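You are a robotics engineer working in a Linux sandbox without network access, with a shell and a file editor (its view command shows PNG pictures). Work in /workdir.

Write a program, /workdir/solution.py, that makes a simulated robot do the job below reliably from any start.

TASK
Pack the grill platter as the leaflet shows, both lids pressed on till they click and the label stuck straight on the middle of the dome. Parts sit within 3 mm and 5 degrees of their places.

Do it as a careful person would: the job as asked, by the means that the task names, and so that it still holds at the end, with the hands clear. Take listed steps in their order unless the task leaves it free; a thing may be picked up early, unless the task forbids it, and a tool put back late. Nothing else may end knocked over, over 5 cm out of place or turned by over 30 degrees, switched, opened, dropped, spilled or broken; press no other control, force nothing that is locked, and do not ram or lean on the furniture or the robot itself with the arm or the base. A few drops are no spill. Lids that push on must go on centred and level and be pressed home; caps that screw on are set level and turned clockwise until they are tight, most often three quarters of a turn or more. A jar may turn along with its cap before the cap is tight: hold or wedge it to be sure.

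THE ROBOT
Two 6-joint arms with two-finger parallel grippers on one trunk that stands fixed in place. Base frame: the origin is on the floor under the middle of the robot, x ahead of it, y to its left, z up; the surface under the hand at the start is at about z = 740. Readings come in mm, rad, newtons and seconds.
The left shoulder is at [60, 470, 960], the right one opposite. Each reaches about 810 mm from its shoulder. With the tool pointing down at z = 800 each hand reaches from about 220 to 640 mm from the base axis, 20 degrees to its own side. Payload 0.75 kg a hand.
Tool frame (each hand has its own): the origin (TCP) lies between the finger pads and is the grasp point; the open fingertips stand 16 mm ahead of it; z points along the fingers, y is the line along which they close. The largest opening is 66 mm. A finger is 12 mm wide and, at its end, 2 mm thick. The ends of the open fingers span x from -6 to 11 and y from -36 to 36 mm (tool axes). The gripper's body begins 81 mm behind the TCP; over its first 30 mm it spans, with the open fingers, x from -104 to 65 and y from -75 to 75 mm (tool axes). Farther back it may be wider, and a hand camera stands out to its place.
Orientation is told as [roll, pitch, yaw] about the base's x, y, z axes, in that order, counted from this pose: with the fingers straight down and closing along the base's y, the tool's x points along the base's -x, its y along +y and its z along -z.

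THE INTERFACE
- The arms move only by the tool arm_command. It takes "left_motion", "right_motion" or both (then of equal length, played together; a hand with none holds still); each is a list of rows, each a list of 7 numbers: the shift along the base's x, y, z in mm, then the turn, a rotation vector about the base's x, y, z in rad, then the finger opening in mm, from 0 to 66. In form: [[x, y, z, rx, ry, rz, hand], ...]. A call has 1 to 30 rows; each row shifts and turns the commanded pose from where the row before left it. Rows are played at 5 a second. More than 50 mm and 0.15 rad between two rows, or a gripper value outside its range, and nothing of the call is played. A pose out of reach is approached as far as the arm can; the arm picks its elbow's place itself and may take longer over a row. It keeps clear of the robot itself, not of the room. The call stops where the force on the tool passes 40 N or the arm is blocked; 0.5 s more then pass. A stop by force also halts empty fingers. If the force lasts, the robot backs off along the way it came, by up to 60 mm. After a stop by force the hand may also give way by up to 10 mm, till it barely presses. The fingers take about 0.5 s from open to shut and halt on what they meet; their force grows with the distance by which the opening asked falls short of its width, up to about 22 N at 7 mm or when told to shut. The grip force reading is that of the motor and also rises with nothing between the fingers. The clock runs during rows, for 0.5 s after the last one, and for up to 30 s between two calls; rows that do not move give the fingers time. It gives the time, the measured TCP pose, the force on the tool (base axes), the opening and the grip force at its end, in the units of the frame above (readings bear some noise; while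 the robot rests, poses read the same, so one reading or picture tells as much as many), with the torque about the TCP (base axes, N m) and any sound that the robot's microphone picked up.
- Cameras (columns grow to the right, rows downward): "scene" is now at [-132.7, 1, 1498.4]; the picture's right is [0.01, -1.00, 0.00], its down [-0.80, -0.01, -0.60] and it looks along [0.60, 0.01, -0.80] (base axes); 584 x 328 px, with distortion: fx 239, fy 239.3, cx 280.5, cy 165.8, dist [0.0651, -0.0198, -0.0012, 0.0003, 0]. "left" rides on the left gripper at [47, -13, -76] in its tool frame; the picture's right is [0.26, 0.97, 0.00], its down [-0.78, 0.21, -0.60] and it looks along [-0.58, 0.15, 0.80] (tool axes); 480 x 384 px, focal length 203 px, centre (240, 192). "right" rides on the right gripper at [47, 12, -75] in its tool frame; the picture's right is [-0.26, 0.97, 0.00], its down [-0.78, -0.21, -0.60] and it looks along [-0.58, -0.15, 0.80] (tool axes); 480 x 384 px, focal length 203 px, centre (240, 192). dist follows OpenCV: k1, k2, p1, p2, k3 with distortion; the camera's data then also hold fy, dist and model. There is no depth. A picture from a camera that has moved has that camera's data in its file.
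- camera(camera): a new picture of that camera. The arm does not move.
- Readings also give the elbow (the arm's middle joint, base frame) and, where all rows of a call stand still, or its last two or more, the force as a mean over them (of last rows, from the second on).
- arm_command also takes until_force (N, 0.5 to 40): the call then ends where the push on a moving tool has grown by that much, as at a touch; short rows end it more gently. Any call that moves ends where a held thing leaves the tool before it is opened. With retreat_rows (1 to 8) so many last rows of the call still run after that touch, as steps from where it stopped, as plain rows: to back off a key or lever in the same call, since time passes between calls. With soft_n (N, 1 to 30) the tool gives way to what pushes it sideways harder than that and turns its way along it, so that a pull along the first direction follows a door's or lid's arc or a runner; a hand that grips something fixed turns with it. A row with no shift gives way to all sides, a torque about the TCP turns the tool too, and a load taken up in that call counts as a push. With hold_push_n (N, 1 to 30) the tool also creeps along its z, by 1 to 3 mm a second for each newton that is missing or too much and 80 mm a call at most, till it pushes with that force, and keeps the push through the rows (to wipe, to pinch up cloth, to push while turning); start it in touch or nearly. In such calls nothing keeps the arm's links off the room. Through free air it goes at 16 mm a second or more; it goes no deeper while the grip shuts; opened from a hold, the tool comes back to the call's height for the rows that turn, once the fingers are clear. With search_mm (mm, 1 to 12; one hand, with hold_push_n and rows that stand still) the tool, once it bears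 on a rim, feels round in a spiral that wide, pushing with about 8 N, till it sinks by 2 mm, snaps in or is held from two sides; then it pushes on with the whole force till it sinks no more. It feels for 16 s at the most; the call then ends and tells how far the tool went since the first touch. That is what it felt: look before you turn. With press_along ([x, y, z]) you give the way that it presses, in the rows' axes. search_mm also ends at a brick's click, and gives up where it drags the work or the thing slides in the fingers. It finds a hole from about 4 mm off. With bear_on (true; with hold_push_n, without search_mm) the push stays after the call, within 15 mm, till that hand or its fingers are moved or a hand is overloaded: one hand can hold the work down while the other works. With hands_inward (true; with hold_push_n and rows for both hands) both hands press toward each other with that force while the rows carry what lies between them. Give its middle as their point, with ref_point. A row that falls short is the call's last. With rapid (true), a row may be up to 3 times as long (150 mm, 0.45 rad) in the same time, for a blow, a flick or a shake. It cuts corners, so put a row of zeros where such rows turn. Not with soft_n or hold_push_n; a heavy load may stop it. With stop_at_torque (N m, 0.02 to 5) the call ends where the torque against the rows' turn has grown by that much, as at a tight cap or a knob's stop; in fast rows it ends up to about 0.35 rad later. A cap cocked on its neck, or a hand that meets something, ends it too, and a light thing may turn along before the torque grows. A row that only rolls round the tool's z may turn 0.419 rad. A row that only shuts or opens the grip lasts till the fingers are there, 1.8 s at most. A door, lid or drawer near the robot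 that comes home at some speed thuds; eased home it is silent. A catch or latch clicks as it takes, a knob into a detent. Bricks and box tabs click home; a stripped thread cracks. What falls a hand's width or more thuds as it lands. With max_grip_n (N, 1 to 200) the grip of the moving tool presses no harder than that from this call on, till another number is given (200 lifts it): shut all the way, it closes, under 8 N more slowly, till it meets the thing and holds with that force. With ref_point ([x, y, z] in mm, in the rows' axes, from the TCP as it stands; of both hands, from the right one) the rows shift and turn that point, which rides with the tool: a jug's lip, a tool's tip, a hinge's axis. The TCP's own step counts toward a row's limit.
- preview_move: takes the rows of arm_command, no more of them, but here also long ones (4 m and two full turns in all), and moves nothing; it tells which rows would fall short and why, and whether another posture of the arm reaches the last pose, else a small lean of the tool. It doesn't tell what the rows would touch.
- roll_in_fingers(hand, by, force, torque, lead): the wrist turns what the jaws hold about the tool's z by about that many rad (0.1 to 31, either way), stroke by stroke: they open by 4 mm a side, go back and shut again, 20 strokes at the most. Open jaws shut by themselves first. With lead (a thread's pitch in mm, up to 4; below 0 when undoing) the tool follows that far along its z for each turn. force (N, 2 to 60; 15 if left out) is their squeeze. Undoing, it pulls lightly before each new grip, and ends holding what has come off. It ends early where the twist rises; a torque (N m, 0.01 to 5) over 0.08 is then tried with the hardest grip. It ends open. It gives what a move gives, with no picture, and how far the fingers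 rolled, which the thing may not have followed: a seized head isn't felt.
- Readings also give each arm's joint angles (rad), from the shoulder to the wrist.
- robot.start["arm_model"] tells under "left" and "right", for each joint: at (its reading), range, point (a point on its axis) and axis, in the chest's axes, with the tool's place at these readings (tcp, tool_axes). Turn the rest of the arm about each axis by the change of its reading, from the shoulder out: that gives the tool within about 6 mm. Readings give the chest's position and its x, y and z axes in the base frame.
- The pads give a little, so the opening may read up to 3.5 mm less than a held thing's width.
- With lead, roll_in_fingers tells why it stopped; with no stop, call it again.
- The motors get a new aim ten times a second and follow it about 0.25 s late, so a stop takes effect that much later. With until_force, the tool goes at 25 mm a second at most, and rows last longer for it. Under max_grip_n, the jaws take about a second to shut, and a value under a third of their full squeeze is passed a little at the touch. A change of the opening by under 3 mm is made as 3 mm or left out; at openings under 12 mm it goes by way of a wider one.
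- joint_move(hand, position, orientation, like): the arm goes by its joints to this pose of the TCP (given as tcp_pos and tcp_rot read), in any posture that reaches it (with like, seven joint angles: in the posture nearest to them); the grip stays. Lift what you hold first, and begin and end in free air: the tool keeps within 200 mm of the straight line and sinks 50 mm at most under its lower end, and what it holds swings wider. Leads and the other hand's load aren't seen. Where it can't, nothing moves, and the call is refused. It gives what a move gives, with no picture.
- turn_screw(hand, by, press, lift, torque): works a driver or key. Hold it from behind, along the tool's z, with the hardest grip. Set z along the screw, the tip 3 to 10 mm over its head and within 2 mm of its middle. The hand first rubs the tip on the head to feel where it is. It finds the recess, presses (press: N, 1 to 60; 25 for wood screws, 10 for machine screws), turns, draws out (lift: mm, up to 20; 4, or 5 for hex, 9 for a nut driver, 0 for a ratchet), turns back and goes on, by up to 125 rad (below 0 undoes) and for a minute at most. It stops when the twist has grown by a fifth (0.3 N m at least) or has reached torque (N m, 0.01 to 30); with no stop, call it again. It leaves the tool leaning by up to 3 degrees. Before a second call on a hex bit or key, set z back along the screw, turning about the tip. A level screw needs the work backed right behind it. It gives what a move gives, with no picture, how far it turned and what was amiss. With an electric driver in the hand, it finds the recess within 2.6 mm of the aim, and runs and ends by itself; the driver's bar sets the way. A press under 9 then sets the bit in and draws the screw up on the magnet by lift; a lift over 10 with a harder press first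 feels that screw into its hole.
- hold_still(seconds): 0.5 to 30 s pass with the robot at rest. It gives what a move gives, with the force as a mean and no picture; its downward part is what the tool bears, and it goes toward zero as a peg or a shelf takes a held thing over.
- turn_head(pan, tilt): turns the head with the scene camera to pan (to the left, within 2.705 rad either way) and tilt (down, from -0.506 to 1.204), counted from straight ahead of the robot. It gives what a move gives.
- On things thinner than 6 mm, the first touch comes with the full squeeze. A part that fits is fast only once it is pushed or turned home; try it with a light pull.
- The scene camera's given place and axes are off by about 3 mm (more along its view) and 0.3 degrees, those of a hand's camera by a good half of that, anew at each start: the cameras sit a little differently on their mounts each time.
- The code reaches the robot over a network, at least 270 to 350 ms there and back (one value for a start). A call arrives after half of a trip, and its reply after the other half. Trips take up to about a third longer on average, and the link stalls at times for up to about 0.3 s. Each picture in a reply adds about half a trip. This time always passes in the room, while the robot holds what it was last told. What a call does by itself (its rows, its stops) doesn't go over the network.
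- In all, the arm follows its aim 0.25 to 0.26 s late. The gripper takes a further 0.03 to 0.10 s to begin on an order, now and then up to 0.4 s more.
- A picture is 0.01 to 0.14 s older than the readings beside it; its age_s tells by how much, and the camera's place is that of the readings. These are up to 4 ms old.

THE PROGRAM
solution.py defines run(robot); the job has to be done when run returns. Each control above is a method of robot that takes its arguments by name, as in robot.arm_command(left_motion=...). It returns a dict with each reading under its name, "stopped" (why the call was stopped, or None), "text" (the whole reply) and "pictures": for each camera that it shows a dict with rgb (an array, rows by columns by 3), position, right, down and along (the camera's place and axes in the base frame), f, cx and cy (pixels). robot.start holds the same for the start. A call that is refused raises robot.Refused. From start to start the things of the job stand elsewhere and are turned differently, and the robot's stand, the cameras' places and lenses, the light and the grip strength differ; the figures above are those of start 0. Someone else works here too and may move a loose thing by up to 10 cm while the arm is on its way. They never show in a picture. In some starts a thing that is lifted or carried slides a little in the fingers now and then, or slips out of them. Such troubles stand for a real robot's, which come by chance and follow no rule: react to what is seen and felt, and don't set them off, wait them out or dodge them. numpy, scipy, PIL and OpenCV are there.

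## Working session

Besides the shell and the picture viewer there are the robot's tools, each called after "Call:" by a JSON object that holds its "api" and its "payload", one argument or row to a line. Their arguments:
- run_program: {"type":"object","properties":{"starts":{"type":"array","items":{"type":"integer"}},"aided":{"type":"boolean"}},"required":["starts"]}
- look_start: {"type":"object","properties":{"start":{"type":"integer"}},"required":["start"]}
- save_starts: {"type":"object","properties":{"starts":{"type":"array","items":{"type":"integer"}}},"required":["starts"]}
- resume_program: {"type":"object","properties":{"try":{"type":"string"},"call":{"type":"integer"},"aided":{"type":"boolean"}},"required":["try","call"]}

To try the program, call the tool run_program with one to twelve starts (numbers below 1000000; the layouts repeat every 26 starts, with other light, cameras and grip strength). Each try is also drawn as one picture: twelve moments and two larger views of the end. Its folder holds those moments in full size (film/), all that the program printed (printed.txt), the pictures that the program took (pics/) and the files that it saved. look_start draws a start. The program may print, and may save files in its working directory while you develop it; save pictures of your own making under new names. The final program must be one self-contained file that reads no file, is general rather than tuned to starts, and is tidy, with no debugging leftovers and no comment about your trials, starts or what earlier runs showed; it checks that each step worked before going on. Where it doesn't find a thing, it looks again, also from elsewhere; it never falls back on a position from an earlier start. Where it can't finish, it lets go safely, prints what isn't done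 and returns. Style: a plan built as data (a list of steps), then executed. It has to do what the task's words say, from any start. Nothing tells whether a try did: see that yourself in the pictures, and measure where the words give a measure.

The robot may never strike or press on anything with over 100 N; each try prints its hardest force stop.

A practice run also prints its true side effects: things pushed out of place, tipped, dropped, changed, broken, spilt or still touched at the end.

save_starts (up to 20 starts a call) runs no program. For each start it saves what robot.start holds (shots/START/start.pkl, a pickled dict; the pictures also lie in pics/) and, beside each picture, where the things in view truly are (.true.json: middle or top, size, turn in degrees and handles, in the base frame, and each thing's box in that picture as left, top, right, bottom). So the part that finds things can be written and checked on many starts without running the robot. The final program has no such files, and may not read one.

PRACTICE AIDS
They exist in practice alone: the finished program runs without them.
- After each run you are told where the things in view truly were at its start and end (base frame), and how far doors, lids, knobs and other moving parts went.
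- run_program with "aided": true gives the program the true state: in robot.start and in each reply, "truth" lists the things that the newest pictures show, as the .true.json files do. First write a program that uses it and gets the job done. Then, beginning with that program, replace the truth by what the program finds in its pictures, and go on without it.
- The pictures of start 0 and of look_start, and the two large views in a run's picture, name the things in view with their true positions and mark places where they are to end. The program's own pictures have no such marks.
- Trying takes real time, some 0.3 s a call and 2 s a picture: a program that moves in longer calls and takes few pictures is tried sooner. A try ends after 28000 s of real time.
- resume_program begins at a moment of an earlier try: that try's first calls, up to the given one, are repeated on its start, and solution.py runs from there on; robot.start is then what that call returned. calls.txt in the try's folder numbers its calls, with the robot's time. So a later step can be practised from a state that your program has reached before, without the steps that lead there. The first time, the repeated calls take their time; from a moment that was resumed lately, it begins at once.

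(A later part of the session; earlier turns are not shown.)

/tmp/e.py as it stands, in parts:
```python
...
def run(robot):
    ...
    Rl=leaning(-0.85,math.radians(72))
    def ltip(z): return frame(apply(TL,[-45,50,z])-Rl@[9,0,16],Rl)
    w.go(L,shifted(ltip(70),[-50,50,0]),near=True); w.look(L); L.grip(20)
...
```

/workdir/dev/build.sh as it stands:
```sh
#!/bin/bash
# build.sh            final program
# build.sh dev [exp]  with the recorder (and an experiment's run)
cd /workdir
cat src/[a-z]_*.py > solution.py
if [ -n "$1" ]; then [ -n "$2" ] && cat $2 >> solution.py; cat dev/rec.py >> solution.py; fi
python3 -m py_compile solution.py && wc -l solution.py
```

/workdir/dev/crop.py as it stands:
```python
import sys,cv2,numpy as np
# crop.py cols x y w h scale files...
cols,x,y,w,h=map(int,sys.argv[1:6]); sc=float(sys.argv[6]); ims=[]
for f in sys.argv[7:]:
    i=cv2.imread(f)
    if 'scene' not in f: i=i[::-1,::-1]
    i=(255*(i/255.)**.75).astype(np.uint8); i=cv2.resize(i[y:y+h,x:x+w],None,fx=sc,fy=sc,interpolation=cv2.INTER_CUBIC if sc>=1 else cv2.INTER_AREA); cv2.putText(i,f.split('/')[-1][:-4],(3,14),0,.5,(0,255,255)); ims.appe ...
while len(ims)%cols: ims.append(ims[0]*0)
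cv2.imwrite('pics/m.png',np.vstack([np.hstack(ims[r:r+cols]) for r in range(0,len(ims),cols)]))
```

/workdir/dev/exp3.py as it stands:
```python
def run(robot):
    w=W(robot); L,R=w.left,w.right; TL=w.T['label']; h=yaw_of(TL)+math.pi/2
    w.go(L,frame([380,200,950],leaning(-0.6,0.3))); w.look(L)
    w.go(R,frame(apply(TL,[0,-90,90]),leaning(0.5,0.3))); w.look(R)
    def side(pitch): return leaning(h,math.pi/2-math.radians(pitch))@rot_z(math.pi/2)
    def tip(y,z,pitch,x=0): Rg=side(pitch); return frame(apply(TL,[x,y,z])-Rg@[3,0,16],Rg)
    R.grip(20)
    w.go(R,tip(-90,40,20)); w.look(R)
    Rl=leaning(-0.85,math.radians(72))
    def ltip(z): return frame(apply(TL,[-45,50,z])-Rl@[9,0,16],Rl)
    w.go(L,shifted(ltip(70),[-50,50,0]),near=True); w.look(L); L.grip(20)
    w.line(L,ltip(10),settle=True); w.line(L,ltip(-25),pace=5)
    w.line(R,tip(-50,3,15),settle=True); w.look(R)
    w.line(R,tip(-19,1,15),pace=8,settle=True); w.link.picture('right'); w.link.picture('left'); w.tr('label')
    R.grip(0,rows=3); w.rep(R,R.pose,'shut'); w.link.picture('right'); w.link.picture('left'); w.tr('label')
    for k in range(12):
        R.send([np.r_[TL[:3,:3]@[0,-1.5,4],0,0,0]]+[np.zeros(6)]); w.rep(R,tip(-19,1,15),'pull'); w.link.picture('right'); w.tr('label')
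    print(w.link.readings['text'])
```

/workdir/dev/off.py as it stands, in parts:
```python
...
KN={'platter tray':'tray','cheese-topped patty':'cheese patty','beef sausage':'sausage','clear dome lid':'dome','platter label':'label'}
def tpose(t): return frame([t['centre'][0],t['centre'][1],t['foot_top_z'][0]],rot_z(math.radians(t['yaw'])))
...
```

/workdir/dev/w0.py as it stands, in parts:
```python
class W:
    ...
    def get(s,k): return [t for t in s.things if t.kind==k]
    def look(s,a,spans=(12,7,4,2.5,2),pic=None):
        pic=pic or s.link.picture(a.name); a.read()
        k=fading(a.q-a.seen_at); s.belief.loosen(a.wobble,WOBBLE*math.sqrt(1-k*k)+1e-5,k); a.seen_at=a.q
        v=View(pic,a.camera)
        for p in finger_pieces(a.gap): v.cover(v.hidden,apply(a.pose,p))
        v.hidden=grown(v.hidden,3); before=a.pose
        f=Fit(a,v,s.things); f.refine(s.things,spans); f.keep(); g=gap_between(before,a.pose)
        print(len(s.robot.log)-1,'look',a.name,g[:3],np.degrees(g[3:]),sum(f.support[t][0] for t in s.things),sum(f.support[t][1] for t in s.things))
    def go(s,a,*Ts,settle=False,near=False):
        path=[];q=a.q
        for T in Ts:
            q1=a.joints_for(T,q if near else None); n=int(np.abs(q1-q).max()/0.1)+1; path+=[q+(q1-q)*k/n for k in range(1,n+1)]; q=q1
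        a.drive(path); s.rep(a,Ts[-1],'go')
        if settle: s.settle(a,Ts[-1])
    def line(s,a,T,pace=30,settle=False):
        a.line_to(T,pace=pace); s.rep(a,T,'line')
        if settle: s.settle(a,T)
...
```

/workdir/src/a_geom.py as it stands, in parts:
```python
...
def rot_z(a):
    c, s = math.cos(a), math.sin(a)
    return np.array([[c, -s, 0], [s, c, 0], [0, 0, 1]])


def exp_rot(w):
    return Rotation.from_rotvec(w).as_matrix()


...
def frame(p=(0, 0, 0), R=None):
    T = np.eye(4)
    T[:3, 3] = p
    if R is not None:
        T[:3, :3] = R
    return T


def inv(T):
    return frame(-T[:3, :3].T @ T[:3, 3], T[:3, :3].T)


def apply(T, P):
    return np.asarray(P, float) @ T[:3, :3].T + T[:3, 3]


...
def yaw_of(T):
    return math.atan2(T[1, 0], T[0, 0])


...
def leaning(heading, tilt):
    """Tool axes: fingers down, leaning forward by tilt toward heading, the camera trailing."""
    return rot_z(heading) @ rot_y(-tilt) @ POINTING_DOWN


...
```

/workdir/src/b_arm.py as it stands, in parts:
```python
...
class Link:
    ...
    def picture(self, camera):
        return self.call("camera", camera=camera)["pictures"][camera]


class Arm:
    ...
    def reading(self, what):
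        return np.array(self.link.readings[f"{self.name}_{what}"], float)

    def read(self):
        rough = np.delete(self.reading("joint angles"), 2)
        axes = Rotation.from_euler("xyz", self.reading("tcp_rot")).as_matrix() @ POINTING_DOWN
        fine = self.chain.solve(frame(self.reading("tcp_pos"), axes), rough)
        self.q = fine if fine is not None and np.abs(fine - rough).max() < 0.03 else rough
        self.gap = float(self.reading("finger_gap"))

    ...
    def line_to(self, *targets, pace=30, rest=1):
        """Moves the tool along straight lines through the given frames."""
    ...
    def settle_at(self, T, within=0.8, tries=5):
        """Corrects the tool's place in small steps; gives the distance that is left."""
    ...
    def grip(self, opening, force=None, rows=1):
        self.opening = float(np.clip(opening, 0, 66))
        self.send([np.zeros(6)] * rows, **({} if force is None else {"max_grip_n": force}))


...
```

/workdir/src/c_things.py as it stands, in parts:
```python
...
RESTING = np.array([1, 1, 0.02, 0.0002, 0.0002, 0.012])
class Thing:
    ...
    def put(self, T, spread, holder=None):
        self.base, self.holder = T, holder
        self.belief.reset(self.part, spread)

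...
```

Call:
{"api": "run_program", "payload": {
  "starts": [0],
  "aided": true
}}

```text
start 0: the program ran to its end; ended at 37 s after 17 calls; force stops 0; side effects: platter label feed is still touched; picture: runs/012_start0/film.png
truly, at the start (base frame, mm): platter tray middle [523.0, 217.0, 753.0], turned -88.0 degrees; plain patty middle [299.0, -54.0, 757.0], turned -88.0 degrees; cheese-topped patty middle [389.0, -51.0, 758.0], turned -88.0 degrees; plain patty middle [302.0, -139.0, 757.0], turned -88.0 degrees; cheese-topped patty middle [392.0, -136.0, 758.0], turned -88.0 degrees; plain patty middle [305.0, -224.0, 757.0], turned -88.0 degrees; cheese-topped patty middle [394.0, -221.0, 758.0], turned -88.0 degrees; beef sausage middle [282.0, 247.0, 759.0], turned -94.0 degrees; beef sausage middle [273.0, 107.0, 759.0], turned -94.0 degrees; beef sausage middle [331.0, 244.0, 759.0], turned -94.0 degrees; beef sausage middle [323.0, 104.0, 759.0], turned -94.0 degrees; butter cup middle [517.0, -30.0, 756.0], turned -73.0 degrees; platter label middle [540.0, -171.0, 815.0], turned -73.0 degrees; cup lid middle [606.0, -3.0, 745.0], turned -76.0 degrees; clear dome lid middle [491.0, 563.0, 771.0], turned 1.0 degrees; sausage board middle [302.0, 176.0, 744.0], turned -94.0 degrees
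truly, at the end (base frame, mm): platter tray middle [523.0, 217.0, 753.0], turned -88.0 degrees; plain patty middle [299.0, -54.0, 757.0], turned -88.0 degrees; cheese-topped patty middle [389.0, -51.0, 758.0], turned -88.0 degrees; plain patty middle [302.0, -139.0, 757.0], turned -88.0 degrees; cheese-topped patty middle [392.0, -136.0, 758.0], turned -88.0 degrees; plain patty middle [305.0, -224.0, 757.0], turned -88.0 degrees; cheese-topped patty middle [394.0, -221.0, 758.0], turned -88.0 degrees; beef sausage middle [282.0, 247.0, 759.0], turned -94.0 degrees; beef sausage middle [273.0, 107.0, 759.0], turned -94.0 degrees; beef sausage middle [331.0, 244.0, 759.0], turned -94.0 degrees; beef sausage middle [323.0, 104.0, 759.0], turned -94.0 degrees; butter cup middle [517.0, -30.0, 756.0], turned -73.0 degrees; platter label middle [540.0, -171.0, 815.0], turned -73.0 degrees; clear dome lid middle [491.0, 563.0, 771.0], turned 1.0 degrees; label feeder middle [586.0, -157.0, 777.0], turned -73.0 degrees; patty board middle [347.0, -137.0, 744.0], turned -88.0 degrees
0 look left [  0.9   0.7   0.3] [ -0.5   0.4  -4.0] 728 818
0 look right [ -1.9   9.8   1.0] [  1.8  -2.4   2.5] 508 513
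1 go left [ -1.0   1.7   0.9] [ -0.6  -0.1  -0.2] F [  4.6  -4.1   0.8] gap 66.0
2 look left [ -1.3  -0.8  -0.2] [ -0.2  -0.1  -0.2] 1157 1237
3 go right [ -0.2   1.1   2.9] [  0.3   0.2   0.2] F [  0.4   1.5   3.3] gap 66.0
4 look right [ -1.3  -3.5  -1.1] [ -0.2   0.1   0.1] 229 231
7 go right [  0.6  -1.4   1.1] [  0.3  -0.2  -0.8] F [  1.2   1.4   2.9] gap 20.2
8 look right [ -1.4  -0.9  -2.6] [ -0.2  -0.0  -0.0] 165 170
9 go left [  2.0  -2.9   1.9] [ -0.3   0.1  -0.1] F [ -4.7   4.9   2.5] gap 66.0
10 look left [ -1.7  -1.2  -1.3] [ -0.1   0.1  -0.1] 69 95
12 line left [ -2.3  -3.1   1.8] [ -0.2   0.2  -0.3] F [ -7.6   9.8   2.3] gap 20.0
16 settle4 left [  0.4  -0.4   0.2] [ -0.4   0.2  -0.1] F [  0.8  -1.3  -3.0] gap 20.0
Traceback (most recent call last):
  File "solution.py", line 790, in run
    try: _run(r)
         ~~~~^^^
  File "solution.py", line 761, in run
    w.line(L,ltip(10),settle=True); w.line(L,ltip(-25),pace=5)
                                    ~~~~~~^^^^^^^^^^^^^^^^^^^^
  File "solution.py", line 737, in line
    a.line_to(T,pace=pace); s.rep(a,T,'line')
    ~~~~~~~~~^^^^^^^^^^^^^
  File "solution.py", line 322, in line_to
    self.drive(path, pace * 1.5 if pace < 30 else 45, rest)
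    ~~~~~~~~~~^^^^^^^^^^^^^^^^^^^^^^^^^^^^^^^^^^^^^^^^^^^^^
  File "solution.py", line 306, in drive
    raise Trouble(f"the {self.name} arm was stopped: {stop}")
<run_path>.Trouble: the left arm was stopped: out of reach
```

```bash
cd /workdir && D=$(ls -d runs/* | tail -1); grep -v "^left_\|^right_\|^chest" $D/printed.txt | tail -n +7| sed 's/\[85.0, 70.0, 0.0\]//; s/\[120.0, 118.0, 75.0\]//' | head -70; python3 dev/crop.py 5 120 130 240 240 1.2 $(ls $D/pics/*_left.png | tail -1) $(ls $D/pics/*_right.png | tail -14)
```

```text
7 go right [  0.6  -1.4   1.1] [  0.3  -0.2  -0.8] F [  1.2   1.4   2.9] gap 20.2
8 look right [ -1.4  -0.9  -2.6] [ -0.2  -0.0  -0.0] 165 170
9 go left [  2.0  -2.9   1.9] [ -0.3   0.1  -0.1] F [ -4.7   4.9   2.5] gap 66.0
10 look left [ -1.7  -1.2  -1.3] [ -0.1   0.1  -0.1] 69 95
12 line left [ -2.3  -3.1   1.8] [ -0.2   0.2  -0.3] F [ -7.6   9.8   2.3] gap 20.0
16 settle4 left [  0.4  -0.4   0.2] [ -0.4   0.2  -0.1] F [  0.8  -1.3  -3.0] gap 20.0
Traceback (most recent call last):
  File "solution.py", line 790, in run
    try: _run(r)
         ~~~~^^^
  File "solution.py", line 761, in run
    w.line(L,ltip(10),settle=True); w.line(L,ltip(-25),pace=5)
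                                    ~~~~~~^^^^^^^^^^^^^^^^^^^^
  File "solution.py", line 737, in line
    a.line_to(T,pace=pace); s.rep(a,T,'line')
    ~~~~~~~~~^^^^^^^^^^^^^
  File "solution.py", line 322, in line_to
    self.drive(path, pace * 1.5 if pace < 30 else 45, rest)
    ~~~~~~~~~~^^^^^^^^^^^^^^^^^^^^^^^^^^^^^^^^^^^^^^^^^^^^^
  File "solution.py", line 306, in drive
    raise Trouble(f"the {self.name} arm was stopped: {stop}")
<run_path>.Trouble: the left arm was stopped: out of reach
```

View /workdir/pics/m.png

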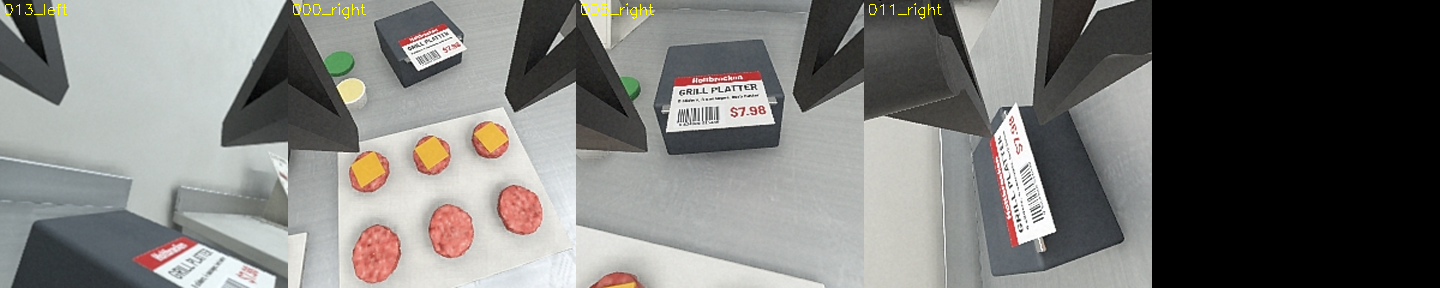

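```bash
cd /workdir && python3 - <<'EOF'
import pickle
L=pickle.load(open('runs/012_start0/log.pkl','rb'))
print(L[-1][2]['text'][:700])
EOF
sed -i 's/w.line(L,ltip(10),settle=True); w.line(L,ltip(-25),pace=5)/w.line(L,ltip(10),settle=True); print(L.send([[-1,1,-6,0,0,0]]*6)); w.rep(L,ltip(0),"hold")/; s/ltip(z): return frame(apply(TL,\[-45,50,z\])/ltip(z): return frame(apply(TL,[-50,35,z])/' dev/exp3.py && cat dev/w0.py dev/exp3.py > /tmp/e.py && dev/build.sh dev /tmp/e.py
```

```text
t: 37.0
left_tcp_pos: [566.5, -106.7, 828.2]
left_tcp_rot: [-0.201, -1.276, -0.643]
left_contact_force: [-0.5, -1.5, 3.6]
left_moment: [0.02, 0.07, 0.02]
left_finger_gap: 20.0
left_gripper_force: 0.1
left_joint angles: [0.85, 1.22, 0.0, 0.77, -0.021, -0.129, 0.079]
left_elbow: [260.0, 243.0, 1007.2]
left hand out of reach, approached as far as the arm can: row 12 (row 12: joint 2 at its end (1 is at the shoulder); short by 6.0 mm and 0.0 rad)
right_tcp_pos: [452.2, -210.4, 865.8]
right_tcp_rot: [1.271, 0.017, -1.311]
right_contact_force: [-0.2, -1.2, 2.6]
right_moment: [0.01, 0.04, -0.01]
right_finger_gap: 20.2
right_gripper_force: 0.1
right_joint angles: [0.789, 0.454, 0.0, 2.311, -2.517, 0
792 solution.py
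```

Call:
{"api": "run_program", "payload": {
  "starts": [0],
  "aided": true
}}

```text
start 0: the program ran to its end; ended at 70 s after 53 calls; force stops 0; side effects: platter label is still touched; picture: runs/013_start0/film.png
truly, at the start (base frame, mm): platter tray middle [523.0, 217.0, 753.0], turned -88.0 degrees; plain patty middle [299.0, -54.0, 757.0], turned -88.0 degrees; cheese-topped patty middle [389.0, -51.0, 758.0], turned -88.0 degrees; plain patty middle [302.0, -139.0, 757.0], turned -88.0 degrees; cheese-topped patty middle [392.0, -136.0, 758.0], turned -88.0 degrees; plain patty middle [305.0, -224.0, 757.0], turned -88.0 degrees; cheese-topped patty middle [394.0, -221.0, 758.0], turned -88.0 degrees; beef sausage middle [282.0, 247.0, 759.0], turned -94.0 degrees; beef sausage middle [273.0, 107.0, 759.0], turned -94.0 degrees; beef sausage middle [331.0, 244.0, 759.0], turned -94.0 degrees; beef sausage middle [323.0, 104.0, 759.0], turned -94.0 degrees; butter cup middle [517.0, -30.0, 756.0], turned -73.0 degrees; platter label middle [540.0, -171.0, 815.0], turned -73.0 degrees; cup lid middle [606.0, -3.0, 745.0], turned -76.0 degrees; clear dome lid middle [491.0, 563.0, 771.0], turned 1.0 degrees; sausage board middle [302.0, 176.0, 744.0], turned -94.0 degrees
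truly, at the end (base frame, mm): platter tray middle [523.0, 217.0, 753.0], turned -88.0 degrees; plain patty middle [299.0, -54.0, 757.0], turned -88.0 degrees; cheese-topped patty middle [389.0, -51.0, 758.0], turned -88.0 degrees; plain patty middle [302.0, -139.0, 757.0], turned -88.0 degrees; cheese-topped patty middle [392.0, -136.0, 758.0], turned -88.0 degrees; plain patty middle [305.0, -224.0, 757.0], turned -88.0 degrees; cheese-topped patty middle [415.0, -213.0, 758.0], turned -88.0 degrees; beef sausage middle [282.0, 247.0, 759.0], turned -94.0 degrees; beef sausage middle [273.0, 107.0, 759.0], turned -94.0 degrees; beef sausage middle [331.0, 244.0, 759.0], turned -94.0 degrees; beef sausage middle [323.0, 104.0, 759.0], turned -94.0 degrees; butter cup middle [517.0, -30.0, 756.0], turned -73.0 degrees; platter label middle [520.0, -183.0, 821.0], turned -71.0 degrees; clear dome lid middle [491.0, 563.0, 771.0], turned 1.0 degrees; label feeder middle [565.0, -168.0, 778.0], turned -71.0 degrees; patty board middle [347.0, -137.0, 744.0], turned -88.0 degrees
 [85.0, 70.0, 0.0] -72.0 0 [815.0, 823.0]
   truth label feeder [578.0, -161.0, 777.0] [120.0, 118.0, 75.0] -72.0 0 [740.0, 815.0]
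42 pull right [ 10.7   7.1  -1.5] [  1.6  -2.5   0.1] F [ 10.4   6.6 -14.1] gap 0.3
   truth platter label [529.0, -178.0, 819.0] [85.0, 70.0, 0.0] -72.0 0 [815.0, 823.0]
   truth label feeder [574.0, -163.0, 777.0] [120.0, 118.0, 75.0] -72.0 0 [740.0, 815.0]
44 pull right [ 13.5   8.6  -1.5] [  1.8  -3.0   0.2] F [ 10.4   5.4 -15.6] gap 0.3
   truth platter label [526.0, -179.0, 819.0] [85.0, 70.0, 0.0] -72.0 0 [815.0, 823.0]
   truth label feeder [572.0, -164.0, 777.0] [120.0, 118.0, 75.0] -72.0 0 [740.0, 815.0]
46 pull right [ 14.4   9.2  -2.0] [  2.0  -3.4   0.2] F [  5.9   4.5 -17.2] gap 0.3
   truth platter label [525.0, -179.0, 819.0] [85.0, 70.0, 0.0] -72.0 0 [815.0, 823.0]
   truth label feeder [571.0, -165.0, 778.0] [120.0, 118.0, 75.0] -72.0 0 [740.0, 815.0]
48 pull right [ 17.2  10.5  -2.1] [  2.3  -3.8   0.1] F [  7.2   4.4 -19.2] gap 0.3
   truth platter label [522.0, -181.0, 819.0] [85.0, 70.0, 0.0] -72.0 0 [815.0, 824.0]
   truth label feeder [568.0, -166.0, 777.0] [120.0, 118.0, 75.0] -72.0 0 [740.0, 815.0]
50 pull right [ 18.1  11.3  -4.9] [  2.5  -3.9   0.2] F [  7.6   5.3 -19.4] gap 0.3
   truth platter label [521.0, -182.0, 822.0] [85.0, 70.0, 0.0] -72.0 1 [817.0, 827.0]
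   truth label feeder [566.0, -167.0, 779.0] [120.0, 118.0, 75.0] -72.0 1 [740.0, 818.0]
52 pull right [ 20.0  12.2  -3.7] [  2.8  -4.5   0.2] F [  8.4   5.3 -22.6] gap 0.3
   truth platter label [520.0, -183.0, 821.0] [85.0, 70.0, 0.0] -71.0 1 [816.0, 825.0]
   truth label feeder [565.0, -167.0, 778.0] [120.0, 118.0, 75.0] -71.0 1 [740.0, 816.0]
t: 69.4
left_tcp_pos: [543.5, -104.0, 833.1]
left_tcp_rot: [-0.185, -1.29, -0.665]
left_contact_force: [-1.1, -0.8, 0.6]
left_moment: [0.01, -0.02, 0.03]
left_finger_gap: 20.0
left_gripper_force: 0.0
left_joint angles: [0.876, 1.129, 0.0, 0.953, 0.075, -0.234, -0.016]
left_elbow: [250.0, 242.0, 1034.1]
right_tcp_pos: [503.6, -202.3, 835.1]
right_tcp_rot: [1.285, 0.009, -1.325]
right_contact_force: [8.4, 5.3, -22.6]
right_moment: [0.0, 0.08, -0.08]
right_finger_gap: 0.3
right_gripper_force: 21.8
right_joint angles: [0.707, 0.627, 0.0, 2.121, -2.588, 0.939, -1.773]
right_elbow: [230.1, -324.1, 1168.0]
right joints allow a turn about the tool's z of: [4.712, -1.222]
chest position: [0.5, -0.0, 959.9]
chest axes: [[1.0, 0.0, -0.0003], [0.0, 1.0, 0.0], [0.0003, 0.0, 1.0]]
head pan, tilt: [0.014, 0.922]
```

```bash
cd /workdir && D=$(ls -d runs/* | tail -1); grep -v "^left_\|^right_\|^chest" $D/printed.txt | tail -n +7| sed 's/\[85.0, 70.0, 0.0\]//; s/\[120.0, 118.0, 75.0\]//' | head -70; python3 dev/crop.py 5 120 130 240 240 1.2 $(ls $D/pics/*_left.png | tail -1) $(ls $D/pics/*_right.png | tail -14)
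```

```text
7 go right [  0.5  -0.5   1.0] [  0.3  -0.1  -0.2] F [  1.4   1.2   2.8] gap 20.2
8 look right [ -1.3  -0.5  -2.0] [ -0.1   0.1  -0.1] 156 164
9 go left [  1.4  -2.0   1.3] [ -0.6  -0.1  -0.2] F [ -4.5   4.8   2.5] gap 66.0
10 look left [ -1.7  -0.9  -0.9] [ -0.2   0.3  -0.1] 68 96
12 line left [ -1.7  -2.8   2.0] [ -0.3  -0.0  -0.1] F [ -8.2   8.2   1.7] gap 20.0
17 settle5 left [  0.5   1.7  -2.2] [ -0.3   0.4   0.2] F [  2.1  -3.3  -2.8] gap 20.0
None
18 hold left [  4.6  -0.7  -7.7] [  1.5   2.0   0.2] F [  3.0  -5.3   0.1] gap 20.0
19 line right [  0.6   1.6   1.2] [  0.3  -0.4   0.2] F [ -4.6  -3.1   8.2] gap 20.2
22 settle3 right [ -0.3  -0.1   0.0] [  0.1   0.0  -0.1] F [ -3.1  -2.7   2.5] gap 20.2
23 look right [ -0.4  -1.1  -1.0] [ -0.4   0.1  -0.1] 133 146
24 line right [ -0.3  -0.2  -0.0] [  0.3  -0.2  -0.1] F [ -3.7  -2.7   2.3] gap 20.2
24 settle0 right [ -0.3  -0.2  -0.0] [  0.3  -0.2  -0.1] F [ -3.7  -2.7   2.3] gap 20.2
   truth platter label [540.0, -171.0, 815.0]  -73.0 0 [815.0, 816.0]
   truth label feeder [586.0, -157.0, 777.0]  -73.0 0 [740.0, 815.0]
27 shut right [  0.0   0.0   0.0] [  0.0   0.0   0.0] F [ -9.3  -6.0   5.1] gap 0.3
   truth platter label [540.0, -171.0, 818.0]  -73.0 0 [815.0, 822.0]
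   truth label feeder [586.0, -157.0, 777.0]  -73.0 0 [740.0, 815.0]
30 pull right [ -1.0  -0.1  -0.3] [  0.2  -0.2  -0.0] F [ -0.9  -1.2   4.8] gap 0.3
   truth platter label [540.0, -171.0, 818.0]  -73.0 0 [815.0, 822.0]
   truth label feeder [586.0, -157.0, 777.0]  -73.0 0 [740.0, 815.0]
32 pull right [ -0.9  -0.0  -0.4] [  0.2  -0.4   0.0] F [  7.4   4.8  -1.8] gap 0.3
   truth platter label [540.0, -171.0, 818.0]  -73.0 0 [815.0, 822.0]
   truth label feeder [586.0, -157.0, 777.0]  -73.0 0 [740.0, 815.0]
34 pull right [ -0.1   0.5  -0.5] [  0.4  -0.6  -0.1] F [ 17.5   9.7  -8.1] gap 0.3
   truth platter label [540.0, -172.0, 818.0]  -73.0 0 [815.0, 822.0]
   truth label feeder [586.0, -158.0, 777.0]  -73.0 0 [740.0, 815.0]
36 pull right [  1.2   1.7  -0.7] [  0.6  -1.0  -0.0] F [ 15.7   8.1  -8.7] gap 0.3
   truth platter label [538.0, -172.0, 819.0]  -73.0 0 [815.0, 822.0]
   truth label feeder [584.0, -158.0, 778.0]  -73.0 0 [740.0, 815.0]
38 pull right [  4.4   3.6  -0.8] [  1.0  -1.6  -0.0] F [ 11.0   7.5 -10.9] gap 0.3
   truth platter label [535.0, -174.0, 819.0]  -72.0 0 [815.0, 822.0]
   truth label feeder [581.0, -160.0, 777.0]  -72.0 0 [740.0, 815.0]
40 pull right [  7.0   5.5  -1.3] [  1.2  -2.0  -0.0] F [ 12.1   6.4 -12.7] gap 0.3
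   truth platter label [532.0, -176.0, 819.0]  -72.0 0 [815.0, 823.0]
   truth label feeder [578.0, -161.0, 777.0]  -72.0 0 [740.0, 815.0]
42 pull right [ 10.7   7.1  -1.5] [  1.6  -2.5   0.1] F [ 10.4   6.6 -14.1] gap 0.3
   truth platter label [529.0, -178.0, 819.0]  -72.0 0 [815.0, 823.0]
   truth label feeder [574.0, -163.0, 777.0]  -72.0 0 [740.0, 815.0]
44 pull right [ 13.5   8.6  -1.5] [  1.8  -3.0   0.2] F [ 10.4   5.4 -15.6] gap 0.3
   truth platter label [526.0, -179.0, 819.0]  -72.0 0 [815.0, 823.0]
   truth label feeder [572.0, -164.0, 777.0]  -72.0 0 [740.0, 815.0]
46 pull right [ 14.4   9.2  -2.0] [  2.0  -3.4   0.2] F [  5.9   4.5 -17.2] gap 0.3
   truth platter label [525.0, -179.0, 819.0]  -72.0 0 [815.0, 823.0]
   truth label feeder [571.0, -165.0, 778.0]  -72.0 0 [740.0, 815.0]
48 pull right [ 17.2  10.5  -2.1] [  2.3  -3.8   0.1] F [  7.2   4.4 -19.2] gap 0.3
   truth platter label [522.0, -181.0, 819.0]  -72.0 0 [815.0, 824.0]
   truth label feeder [568.0, -166.0, 777.0]  -72.0 0 [740.0, 815.0]
50 pull right [ 18.1  11.3  -4.9] [  2.5  -3.9   0.2] F [  7.6   5.3 -19.4] gap 0.3
   truth platter label [521.0, -182.0, 822.0]  -72.0 1 [817.0, 827.0]
   truth label feeder [566.0, -167.0, 779.0]  -72.0 1 [740.0, 818.0]
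52 pull right [ 20.0  12.2  -3.7] [  2.8  -4.5   0.2] F [  8.4   5.3 -22.6] gap 0.3
   truth platter label [520.0, -183.0, 821.0]  -71.0 1 [816.0, 825.0]
   truth label feeder [565.0, -167.0, 778.0]  -71.0 1 [740.0, 816.0]
t: 69.4
right joints allow a turn about the tool's z of: [4.712, -1.222]
head pan, tilt: [0.014, 0.922]
```

View /workdir/pics/m.png

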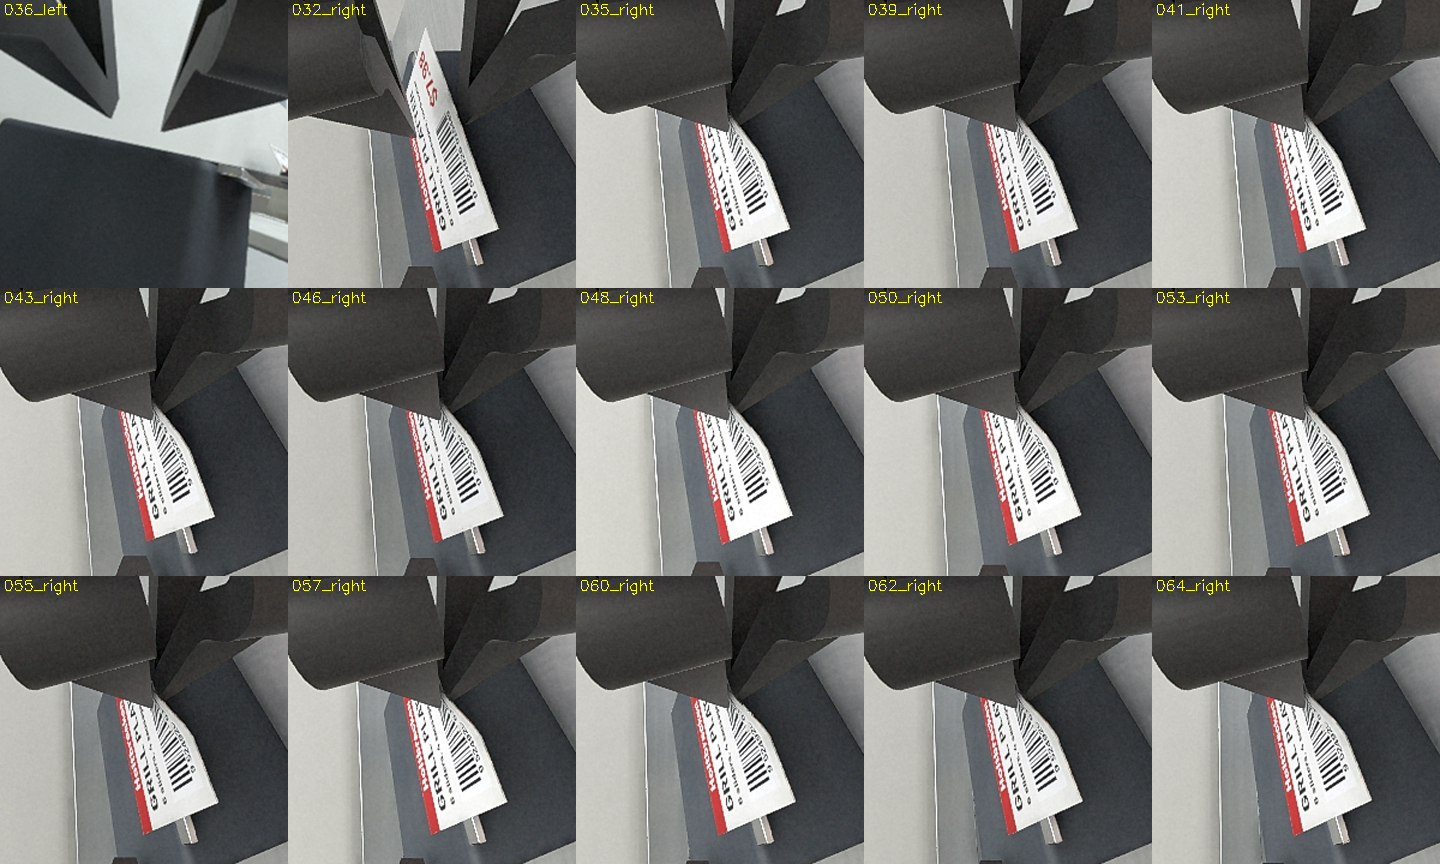

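```bash
cd /workdir && python3 - <<'EOF'
exec(open('dev/off.py').read())
import json
for s in range(26):
    T={}
    for f in glob.glob(f'shots/{s}/pics/*.true.json'):
        for t in json.load(open(f))['things']: T[KN.get(t['name'],t['name'])]=t
    f=lambda k:(np.array(T[k]['centre'][:2]).astype(int).tolist(),int(T[k]['yaw'])) if k in T else None
    l=T['label']['centre']
    print(s,'tray',f('tray'),'label',f('label'),'dL %d dR %d'%(math.hypot(l[0]-60,l[1]-470),math.hypot(l[0]-60,l[1]+470)),'cup',f('butter cup')[0],'lid',f('cup lid')[0],'dome',f('dome'),'pb',f('patty board'),'sb',f('sausage board'))
EOF
```

```text
0 tray ([523, 217], -88) label ([540, -171], -73) dL 800 dR 565 cup [517, -30] lid [606, -3] dome ([491, 563], 1) pb None sb ([302, 176], -94)
1 tray ([514, 201], -90) label ([666, -174], -103) dL 884 dR 674 cup [516, -17] lid [604, -26] dome ([469, 549], 7) pb None sb ([297, 151], -86)
2 tray ([504, 217], -87) label ([550, -200], -102) dL 830 dR 559 cup [517, -72] lid [588, 1] dome ([453, 578], -2) pb ([348, -171], -98) sb None
3 tray ([541, 189], -92) label ([607, -144], -103) dL 822 dR 636 cup [540, -30] lid [614, -35] dome ([470, 532], -1) pb None sb ([342, 236], -94)
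4 tray ([499, 105], -86) label ([696, -208], -96) dL 929 dR 687 cup [519, -141] lid [616, -127] dome ([424, 466], -2) pb None sb ([302, 75], -92)
5 tray ([521, 183], -88) label ([667, -144], -86) dL 863 dR 689 cup [505, -42] lid [600, -32] dome ([439, 558], -2) pb None sb ([303, 207], -91)
6 tray ([497, 217], -87) label ([529, -236], -55) dL 847 dR 524 cup [521, 2] lid [633, -60] dome ([434, 571], -5) pb None sb ([300, 194], -88)
7 tray ([490, 220], -90) label ([571, -166], -88) dL 815 dR 594 cup [513, -73] lid [595, -6] dome ([456, 545], 8) pb None sb ([307, 168], -90)
8 tray ([501, 214], -93) label ([516, -151], -99) dL 770 dR 556 cup [499, -29] lid [614, -35] dome ([532, 527], -2) pb ([356, -158], -92) sb None
9 tray ([512, 194], -90) label ([516, -212], -64) dL 820 dR 523 cup [506, -49] lid [626, -21] dome ([438, 551], -18) pb ([350, -145], -97) sb None
10 tray ([493, 200], -90) label ([587, -154], -80) dL 816 dR 614 cup [512, -27] lid [595, -27] dome ([457, 576], 12) pb ([372, -114], -91) sb None
11 tray ([519, 38], -90) label ([542, -336], -83) dL 939 dR 500 cup [549, -192] lid [644, -207] dome ([503, 411], 0) pb None sb ([332, 81], -91)
12 tray ([516, 217], -91) label ([559, -180], -66) dL 819 dR 577 cup [516, 7] lid [599, -5] dome ([445, 571], -16) pb None sb ([305, 205], -93)
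13 tray ([549, 156], -91) label ([700, -239], -82) dL 955 dR 680 cup [565, -93] lid [644, -65] dome ([506, 506], 14) pb None sb ([339, 171], -92)
14 tray ([518, 58], -91) label ([665, -336], -62) dL 1007 dR 619 cup [564, -166] lid [684, -162] dome ([509, 385], 1) pb ([400, -289], -81) sb None
15 tray ([523, 202], -96) label ([630, -159], -110) dL 848 dR 649 cup [514, -51] lid [598, -35] dome ([464, 536], 2) pb ([347, -172], -93) sb None
16 tray ([513, 187], -93) label ([542, -217], -88) dL 839 dR 544 cup [521, -20] lid [604, -41] dome ([431, 536], 5) pb None sb ([308, 208], -90)
17 tray ([497, 219], -88) label ([529, -203], -122) dL 820 dR 539 cup [511, 9] lid [492, -78] dome ([431, 556], 7) pb ([339, -110], -87) sb None
18 tray ([529, 204], -82) label ([637, -132], -96) dL 833 dR 668 cup [518, -51] lid [593, -25] dome ([419, 572], -9) pb None sb ([301, 214], -93)
19 tray ([503, 197], -82) label ([645, -177], -83) dL 872 dR 654 cup [510, -28] lid [598, -34] dome ([454, 525], 1) pb None sb ([297, 193], -92)
20 tray ([493, 200], -90) label ([672, -103], -99) dL 838 dR 713 cup [511, -48] lid [592, -45] dome ([434, 534], 8) pb None sb ([304, 217], -87)
21 tray ([514, 106], -89) label ([671, -195], -110) dL 903 dR 670 cup [512, -171] lid [591, -123] dome ([444, 449], 13) pb ([345, -221], -89) sb None
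22 tray ([493, 201], -90) label ([583, -183], -69) dL 836 dR 596 cup [512, -39] lid [609, -27] dome ([459, 543], -14) pb None sb ([305, 208], -92)
23 tray ([516, 201], -94) label ([557, -146], -90) dL 791 dR 593 cup [511, -16] lid [621, -29] dome ([539, 554], -8) pb ([344, -134], -93) sb None
24 tray ([497, 205], -89) label ([582, -151], -86) dL 811 dR 611 cup [509, -5] lid [515, -89] dome ([411, 540], -5) pb None sb ([298, 211], -95)
25 tray ([504, 202], -92) label ([583, -137], -118) dL 801 dR 620 cup [508, -10] lid [581, -8] dome ([432, 557], 12) pb ([355, -135], -91) sb None
```

```bash
cd /workdir && cat > dev/exp4.py <<'EOF'
def run(robot):
    w=W(robot); L,R=w.left,w.right; TL=w.T['label']; h=yaw_of(TL)+math.pi/2
    w.go(R,frame(apply(TL,[0,-110,90]),leaning(0.5,0.5))); w.look(R)
    feeder=w.get('dispenser')[0]
    def state(tag):
        w.link.picture('right'); t={KN.get(t['name'],t['name']):t for t in robot.truth}; l,f=t.get('label'),t.get('label feeder')
        rel=apply(inv(tpose(f)),l['centre']) if f and l else None
        print(len(robot.log)-1,tag,'F',R.reading('contact_force')@TL[:3,:3],'tip',apply(inv(TL)@R.pose,[3,0,16]),'label',l and (l['centre'],l['yaw'],l['tilt'],l['foot_top_z']),'rel',rel)
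        return rel is not None and abs(rel[0])+abs(rel[1]+48)+abs(l['foot_top_z'][0]-f['foot_top_z'][1])>8 and f['tilt']<2
    def side(pitch): return TL[:3,:3]@leaning(math.pi/2,math.pi/2-math.radians(pitch))@rot_z(math.pi/2)
    def tip(x,y,z,pitch,turn=(0,0,0)): Rg=exp_rot(TL[:3,:3]@np.radians(turn))@side(pitch); return frame(apply(TL,[x,y,z])-Rg@[3,0,16],Rg)
    R.grip(20)
    w.go(R,tip(0,-80,30,15))
    trials={'out':(0,[(0,-45,1,15),(0,-19,1,15)]),'down':(0,[(0,-22,-25,15),(0,-19,1,15)]),'roll':(0,[(0,-19,1,15,(0,25,0)),(0,-19,1,15,(0,-25,0)),(0,-19,1,15)]),
      'side':(0,[(20,-19,1,15),(0,-19,1,15)]),'corner':(32,[(32,-19,10,30),(28,-15,25,45),(20,-10,40,45),(32,-19,1,15)])}
    for name,(x,moves) in trials.items():
        w.line(R,tip(x,-55,3,15)); w.look(R); 
        l=[t for t in robot.truth if 'feeder' in t['name']][0]; TL=tpose(l)@frame([0,-48,75]); feeder.put(TL@frame([0,52.8,-75]),RESTING*.5); w.look(R)
        R.line_to(tip(x,-19,1,15),pace=8); R.settle_at(tip(x,-19,1,15),1.2); R.grip(0,rows=3); state(name+' shut')
        for m in moves:
            R.line_to(tip(*m),pace=6)
            if state(name+str(m)): print('FREE'); return
        R.grip(20,rows=2); state('open')
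EOF
cat dev/w0.py dev/exp4.py > /tmp/e.py && dev/build.sh dev /tmp/e.py
```

```text
797 solution.py
```

Call:
{"api": "run_program", "payload": {
  "starts": [1,19],
  "aided": true
}}

```text
start 1: the program ran to its end; ended at 46 s after 28 calls; force stops 0; side effects: platter label is still touched; picture: runs/014_start1/film.png
truly, at the start (base frame, mm): platter tray middle [514.0, 201.0, 753.0], turned -90.0 degrees; plain patty middle [313.0, -83.0, 757.0], turned -92.0 degrees; cheese-topped patty middle [403.0, -87.0, 758.0], turned -92.0 degrees; plain patty middle [310.0, -168.0, 757.0], turned -92.0 degrees; cheese-topped patty middle [400.0, -172.0, 758.0], turned -92.0 degrees; plain patty middle [306.0, -253.0, 757.0], turned -92.0 degrees; cheese-topped patty middle [396.0, -257.0, 758.0], turned -92.0 degrees; beef sausage middle [267.0, 219.0, 759.0], turned -86.0 degrees; beef sausage middle [277.0, 80.0, 759.0], turned -86.0 degrees; beef sausage middle [317.0, 223.0, 759.0], turned -86.0 degrees; beef sausage middle [327.0, 83.0, 759.0], turned -86.0 degrees; butter cup middle [516.0, -17.0, 756.0], turned -109.0 degrees; platter label middle [666.0, -174.0, 815.0], turned -103.0 degrees; cup lid middle [604.0, -26.0, 745.0], turned -72.0 degrees; clear dome lid middle [469.0, 549.0, 771.0], turned 7.0 degrees; sausage board middle [297.0, 151.0, 744.0], turned -86.0 degrees
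truly, at the end (base frame, mm): platter tray middle [514.0, 201.0, 753.0], turned -90.0 degrees; plain patty middle [313.0, -83.0, 757.0], turned -92.0 degrees; cheese-topped patty middle [403.0, -87.0, 758.0], turned -92.0 degrees; plain patty middle [310.0, -168.0, 757.0], turned -92.0 degrees; cheese-topped patty middle [400.0, -172.0, 758.0], turned -92.0 degrees; plain patty middle [306.0, -253.0, 757.0], turned -92.0 degrees; cheese-topped patty middle [396.0, -257.0, 758.0], turned -92.0 degrees; beef sausage middle [267.0, 219.0, 759.0], turned -86.0 degrees; beef sausage middle [277.0, 80.0, 759.0], turned -86.0 degrees; beef sausage middle [317.0, 223.0, 759.0], turned -86.0 degrees; beef sausage middle [327.0, 83.0, 759.0], turned -86.0 degrees; butter cup middle [516.0, -17.0, 756.0], turned -109.0 degrees; platter label middle [658.0, -165.0, 806.0], turned -104.0 degrees; cup lid middle [604.0, -26.0, 745.0], turned -72.0 degrees; clear dome lid middle [469.0, 549.0, 771.0], turned 7.0 degrees; label feeder middle [704.0, -177.0, 777.0], turned -104.0 degrees
0 look left [ -0.4  -4.7   2.5] [ -0.4  -1.5  -2.6] 955 1040
0 look right [ -2.0   1.6  -0.4] [  1.0   1.1  -0.6] 584 604
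1 go right [ -1.0   1.0   1.1] [  0.7  -0.3   0.1] F [ -1.5   0.3   1.4] gap 65.9
2 look right [  0.6  -2.8   0.2] [  0.2  -0.1  -0.2] 375 466
5 go right [ -1.3  -3.2  -1.7] [ -0.0  -0.1   1.2] F [  1.3   0.9   2.3] gap 19.9
6 line right [  0.8   0.9   1.2] [  0.2  -0.3   0.3] F [ -5.0  -2.7   3.7] gap 19.9
7 look right [ -0.6  -3.4  -7.7] [  0.4   1.1  -0.3] 81 132
8 look right [  0.5  -0.2  -0.3] [  0.1   0.0  -0.0] 80 132
11 out shut F [  7.4  -9.1   2.2] tip [  1.0 -20.4  -5.5] label ([666.0, -174.0, 818.0], -103.0, 0, [815.0, 822.0]) rel [ -0.1 -48.3  78.0]
13 out(0, -45, 1, 15) F [ -8.4  14.2  -8.1] tip [ 10.4 -37.7  -5.4] label ([649.0, -177.0, 818.0], -99.0, 0, [815.0, 822.0]) rel [  0.4 -47.5  78.0]
15 out(0, -19, 1, 15) F [  9.6 -14.8   1.5] tip [ -6.2 -31.3  -5.1] label ([658.0, -165.0, 818.0], -104.0, 0, [815.0, 822.0]) rel [ -0.5 -47.5  78.0]
17 open F [  4.0  -3.7   1.5] tip [ -5.1 -25.6  -0.4] label ([658.0, -165.0, 816.0], -104.0, 0, [815.0, 816.0]) rel [ -0.5 -47.5  76.0]
18 line right [ -1.3  -1.6   1.0] [  0.8   0.1  -0.3] F [  5.5   4.6  -5.0] gap 20.3
19 look right [  0.2   0.1  -1.2] [  0.3   0.1  -0.0] 45 139
20 look right [ -0.1  -0.2  -0.9] [ -0.1  -0.0  -0.0] 63 148
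26 down shut F [ -0.2   1.2  -3.0] tip [ -0.5 -18.3   2.8] label ([658.0, -165.0, 815.0], -104.0, 0, [815.0, 816.0]) rel [ -0.5 -47.5  75.0]
28 down(0, -22, -25, 15) F [  5.8  -3.4   3.0] tip [  0.0 -23.4 -26.3] label ([658.0, -165.0, 806.0], -104.0, 0, [795.0, 816.0]) rel [ -0.5 -47.5  66.0]
FREE

start 19: the program ran to its end; ended at 119 s after 77 calls; force stops 0; side effects: platter label is still touched; picture: runs/014_start19/film.png
truly, at the start (base frame, mm): platter tray middle [503.0, 197.0, 753.0], turned -82.0 degrees; plain patty middle [321.0, -51.0, 757.0], turned -88.0 degrees; cheese-topped patty middle [411.0, -48.0, 758.0], turned -88.0 degrees; plain patty middle [324.0, -136.0, 757.0], turned -88.0 degrees; cheese-topped patty middle [414.0, -133.0, 758.0], turned -88.0 degrees; plain patty middle [326.0, -221.0, 757.0], turned -88.0 degrees; cheese-topped patty middle [416.0, -218.0, 758.0], turned -88.0 degrees; beef sausage middle [273.0, 263.0, 759.0], turned -92.0 degrees; beef sausage middle [270.0, 123.0, 759.0], turned -92.0 degrees; beef sausage middle [323.0, 262.0, 759.0], turned -92.0 degrees; beef sausage middle [320.0, 122.0, 759.0], turned -92.0 degrees; butter cup middle [510.0, -28.0, 756.0], turned -90.0 degrees; platter label middle [645.0, -177.0, 815.0], turned -83.0 degrees; cup lid middle [598.0, -34.0, 745.0], turned -99.0 degrees; clear dome lid middle [454.0, 525.0, 771.0], turned 1.0 degrees; sausage board middle [297.0, 193.0, 744.0], turned -92.0 degrees
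truly, at the end (base frame, mm): platter tray middle [503.0, 197.0, 753.0], turned -82.0 degrees; plain patty middle [321.0, -51.0, 757.0], turned -88.0 degrees; cheese-topped patty middle [411.0, -48.0, 758.0], turned -88.0 degrees; plain patty middle [324.0, -136.0, 757.0], turned -88.0 degrees; cheese-topped patty middle [414.0, -133.0, 758.0], turned -88.0 degrees; plain patty middle [326.0, -221.0, 757.0], turned -88.0 degrees; cheese-topped patty middle [416.0, -218.0, 758.0], turned -88.0 degrees; beef sausage middle [273.0, 263.0, 759.0], turned -92.0 degrees; beef sausage middle [270.0, 123.0, 759.0], turned -92.0 degrees; beef sausage middle [323.0, 262.0, 759.0], turned -92.0 degrees; beef sausage middle [320.0, 122.0, 759.0], turned -92.0 degrees; butter cup middle [510.0, -28.0, 756.0], turned -90.0 degrees; platter label middle [635.0, -175.0, 823.0], turned -82.0 degrees; cup lid middle [598.0, -34.0, 745.0], turned -99.0 degrees; clear dome lid middle [454.0, 525.0, 771.0], turned 1.0 degrees; label feeder middle [683.0, -169.0, 777.0], turned -82.0 degrees
.0, -170.0, 818.0], -85.0, 0, [815.0, 821.0]) rel [ -0.2 -48.2  78.0]
46 roll(0, -19, 1, 15, (0, 25, 0)) F [  0.2  -1.6   6.3] tip [ -1.3 -18.5   2.7] label ([640.0, -170.0, 818.0], -85.0, 0, [815.0, 820.0]) rel [ -0.2 -48.2  78.0]
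49 roll(0, -19, 1, 15, (0, -25, 0)) F [  1.8  -1.5   4.0] tip [ -0.8 -18.0   3.6] label ([640.0, -170.0, 818.0], -85.0, 0, [815.0, 821.0]) rel [ -0.2 -48.2  78.0]
51 roll(0, -19, 1, 15) F [ -4.2   3.9  -2.5] tip [ -0.8 -18.6   3.2] label ([640.0, -170.0, 818.0], -85.0, 0, [815.0, 821.0]) rel [ -0.2 -48.2  78.0]
53 open F [ -0.9   0.2  -3.0] tip [  0.9 -17.9   5.6] label ([640.0, -170.0, 815.0], -84.0, 0, [815.0, 816.0]) rel [ -0.9 -47.2  75.0]
54 line right [  2.5  -1.2   6.0] [  0.1  -0.5  -0.1] F [  4.3   3.8  -4.3] gap 19.9
55 look right [  0.1  -0.0   0.3] [  0.0  -0.0  -0.0] 98 144
56 look right [ -0.2   0.1  -0.0] [ -0.0   0.0   0.1] 113 145
61 side shut F [ -2.5   0.5  -0.7] tip [  0.5 -18.2   3.6] label ([640.0, -170.0, 818.0], -84.0, 0, [815.0, 821.0]) rel [ -0.9 -47.2  78.0]
63 side(20, -19, 1, 15) F [-10.8  10.1  -0.2] tip [  5.8 -23.0   3.7] label ([636.0, -175.0, 818.0], -82.0, 0, [815.0, 821.0]) rel [  0.4 -47.5  78.0]
65 side(0, -19, 1, 15) F [  7.2 -20.3  11.0] tip [  5.3 -21.1   3.4] label ([636.0, -174.0, 818.0], -82.0, 0, [815.0, 821.0]) rel [ -0.7 -48.4  78.0]
67 open F [  1.1  -4.8   2.1] tip [  8.3 -18.5  -0.4] label ([637.0, -174.0, 815.0], -82.0, 0, [815.0, 816.0]) rel [ -0.6 -47.4  75.0]
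68 line right [ -1.7   3.1   4.3] [ -0.2  -0.5   0.7] F [  4.2   4.1  -3.9] gap 19.9
69 look right [  0.6   3.5   1.0] [  0.7  -0.0   0.2] 59 116
70 look right [ -0.3  -0.8  -0.4] [ -0.2   0.0  -0.0] 61 117
74 corner shut F [  6.0 -19.4   9.9] tip [ 32.1 -18.7   3.6] label ([637.0, -174.0, 818.0], -82.0, 0, [815.0, 821.0]) rel [ -0.6 -47.4  78.0]
76 corner(32, -19, 10, 30) F [ -2.6   4.5  -6.9] tip [ 31.2 -19.8   6.2] label ([637.0, -174.0, 821.0], -82.0, 0, [815.0, 827.0]) rel [ -0.6 -47.4  81.0]
Traceback (most recent call last):
  File "solution.py", line 795, in run
    try: _run(r)
         ~~~~^^^
  File "solution.py", line 770, in run
    R.line_to(tip(*m),pace=6)
    ~~~~~~~~~^^^^^^^^^^^^^^^^
  File "solution.py", line 322, in line_to
    self.drive(path, pace * 1.5 if pace < 30 else 45, rest)
    ~~~~~~~~~~^^^^^^^^^^^^^^^^^^^^^^^^^^^^^^^^^^^^^^^^^^^^^
  File "solution.py", line 306, in drive
    raise Trouble(f"the {self.name} arm was stopped: {stop}")
<run_path>.Trouble: the right arm was stopped: out of reach
```

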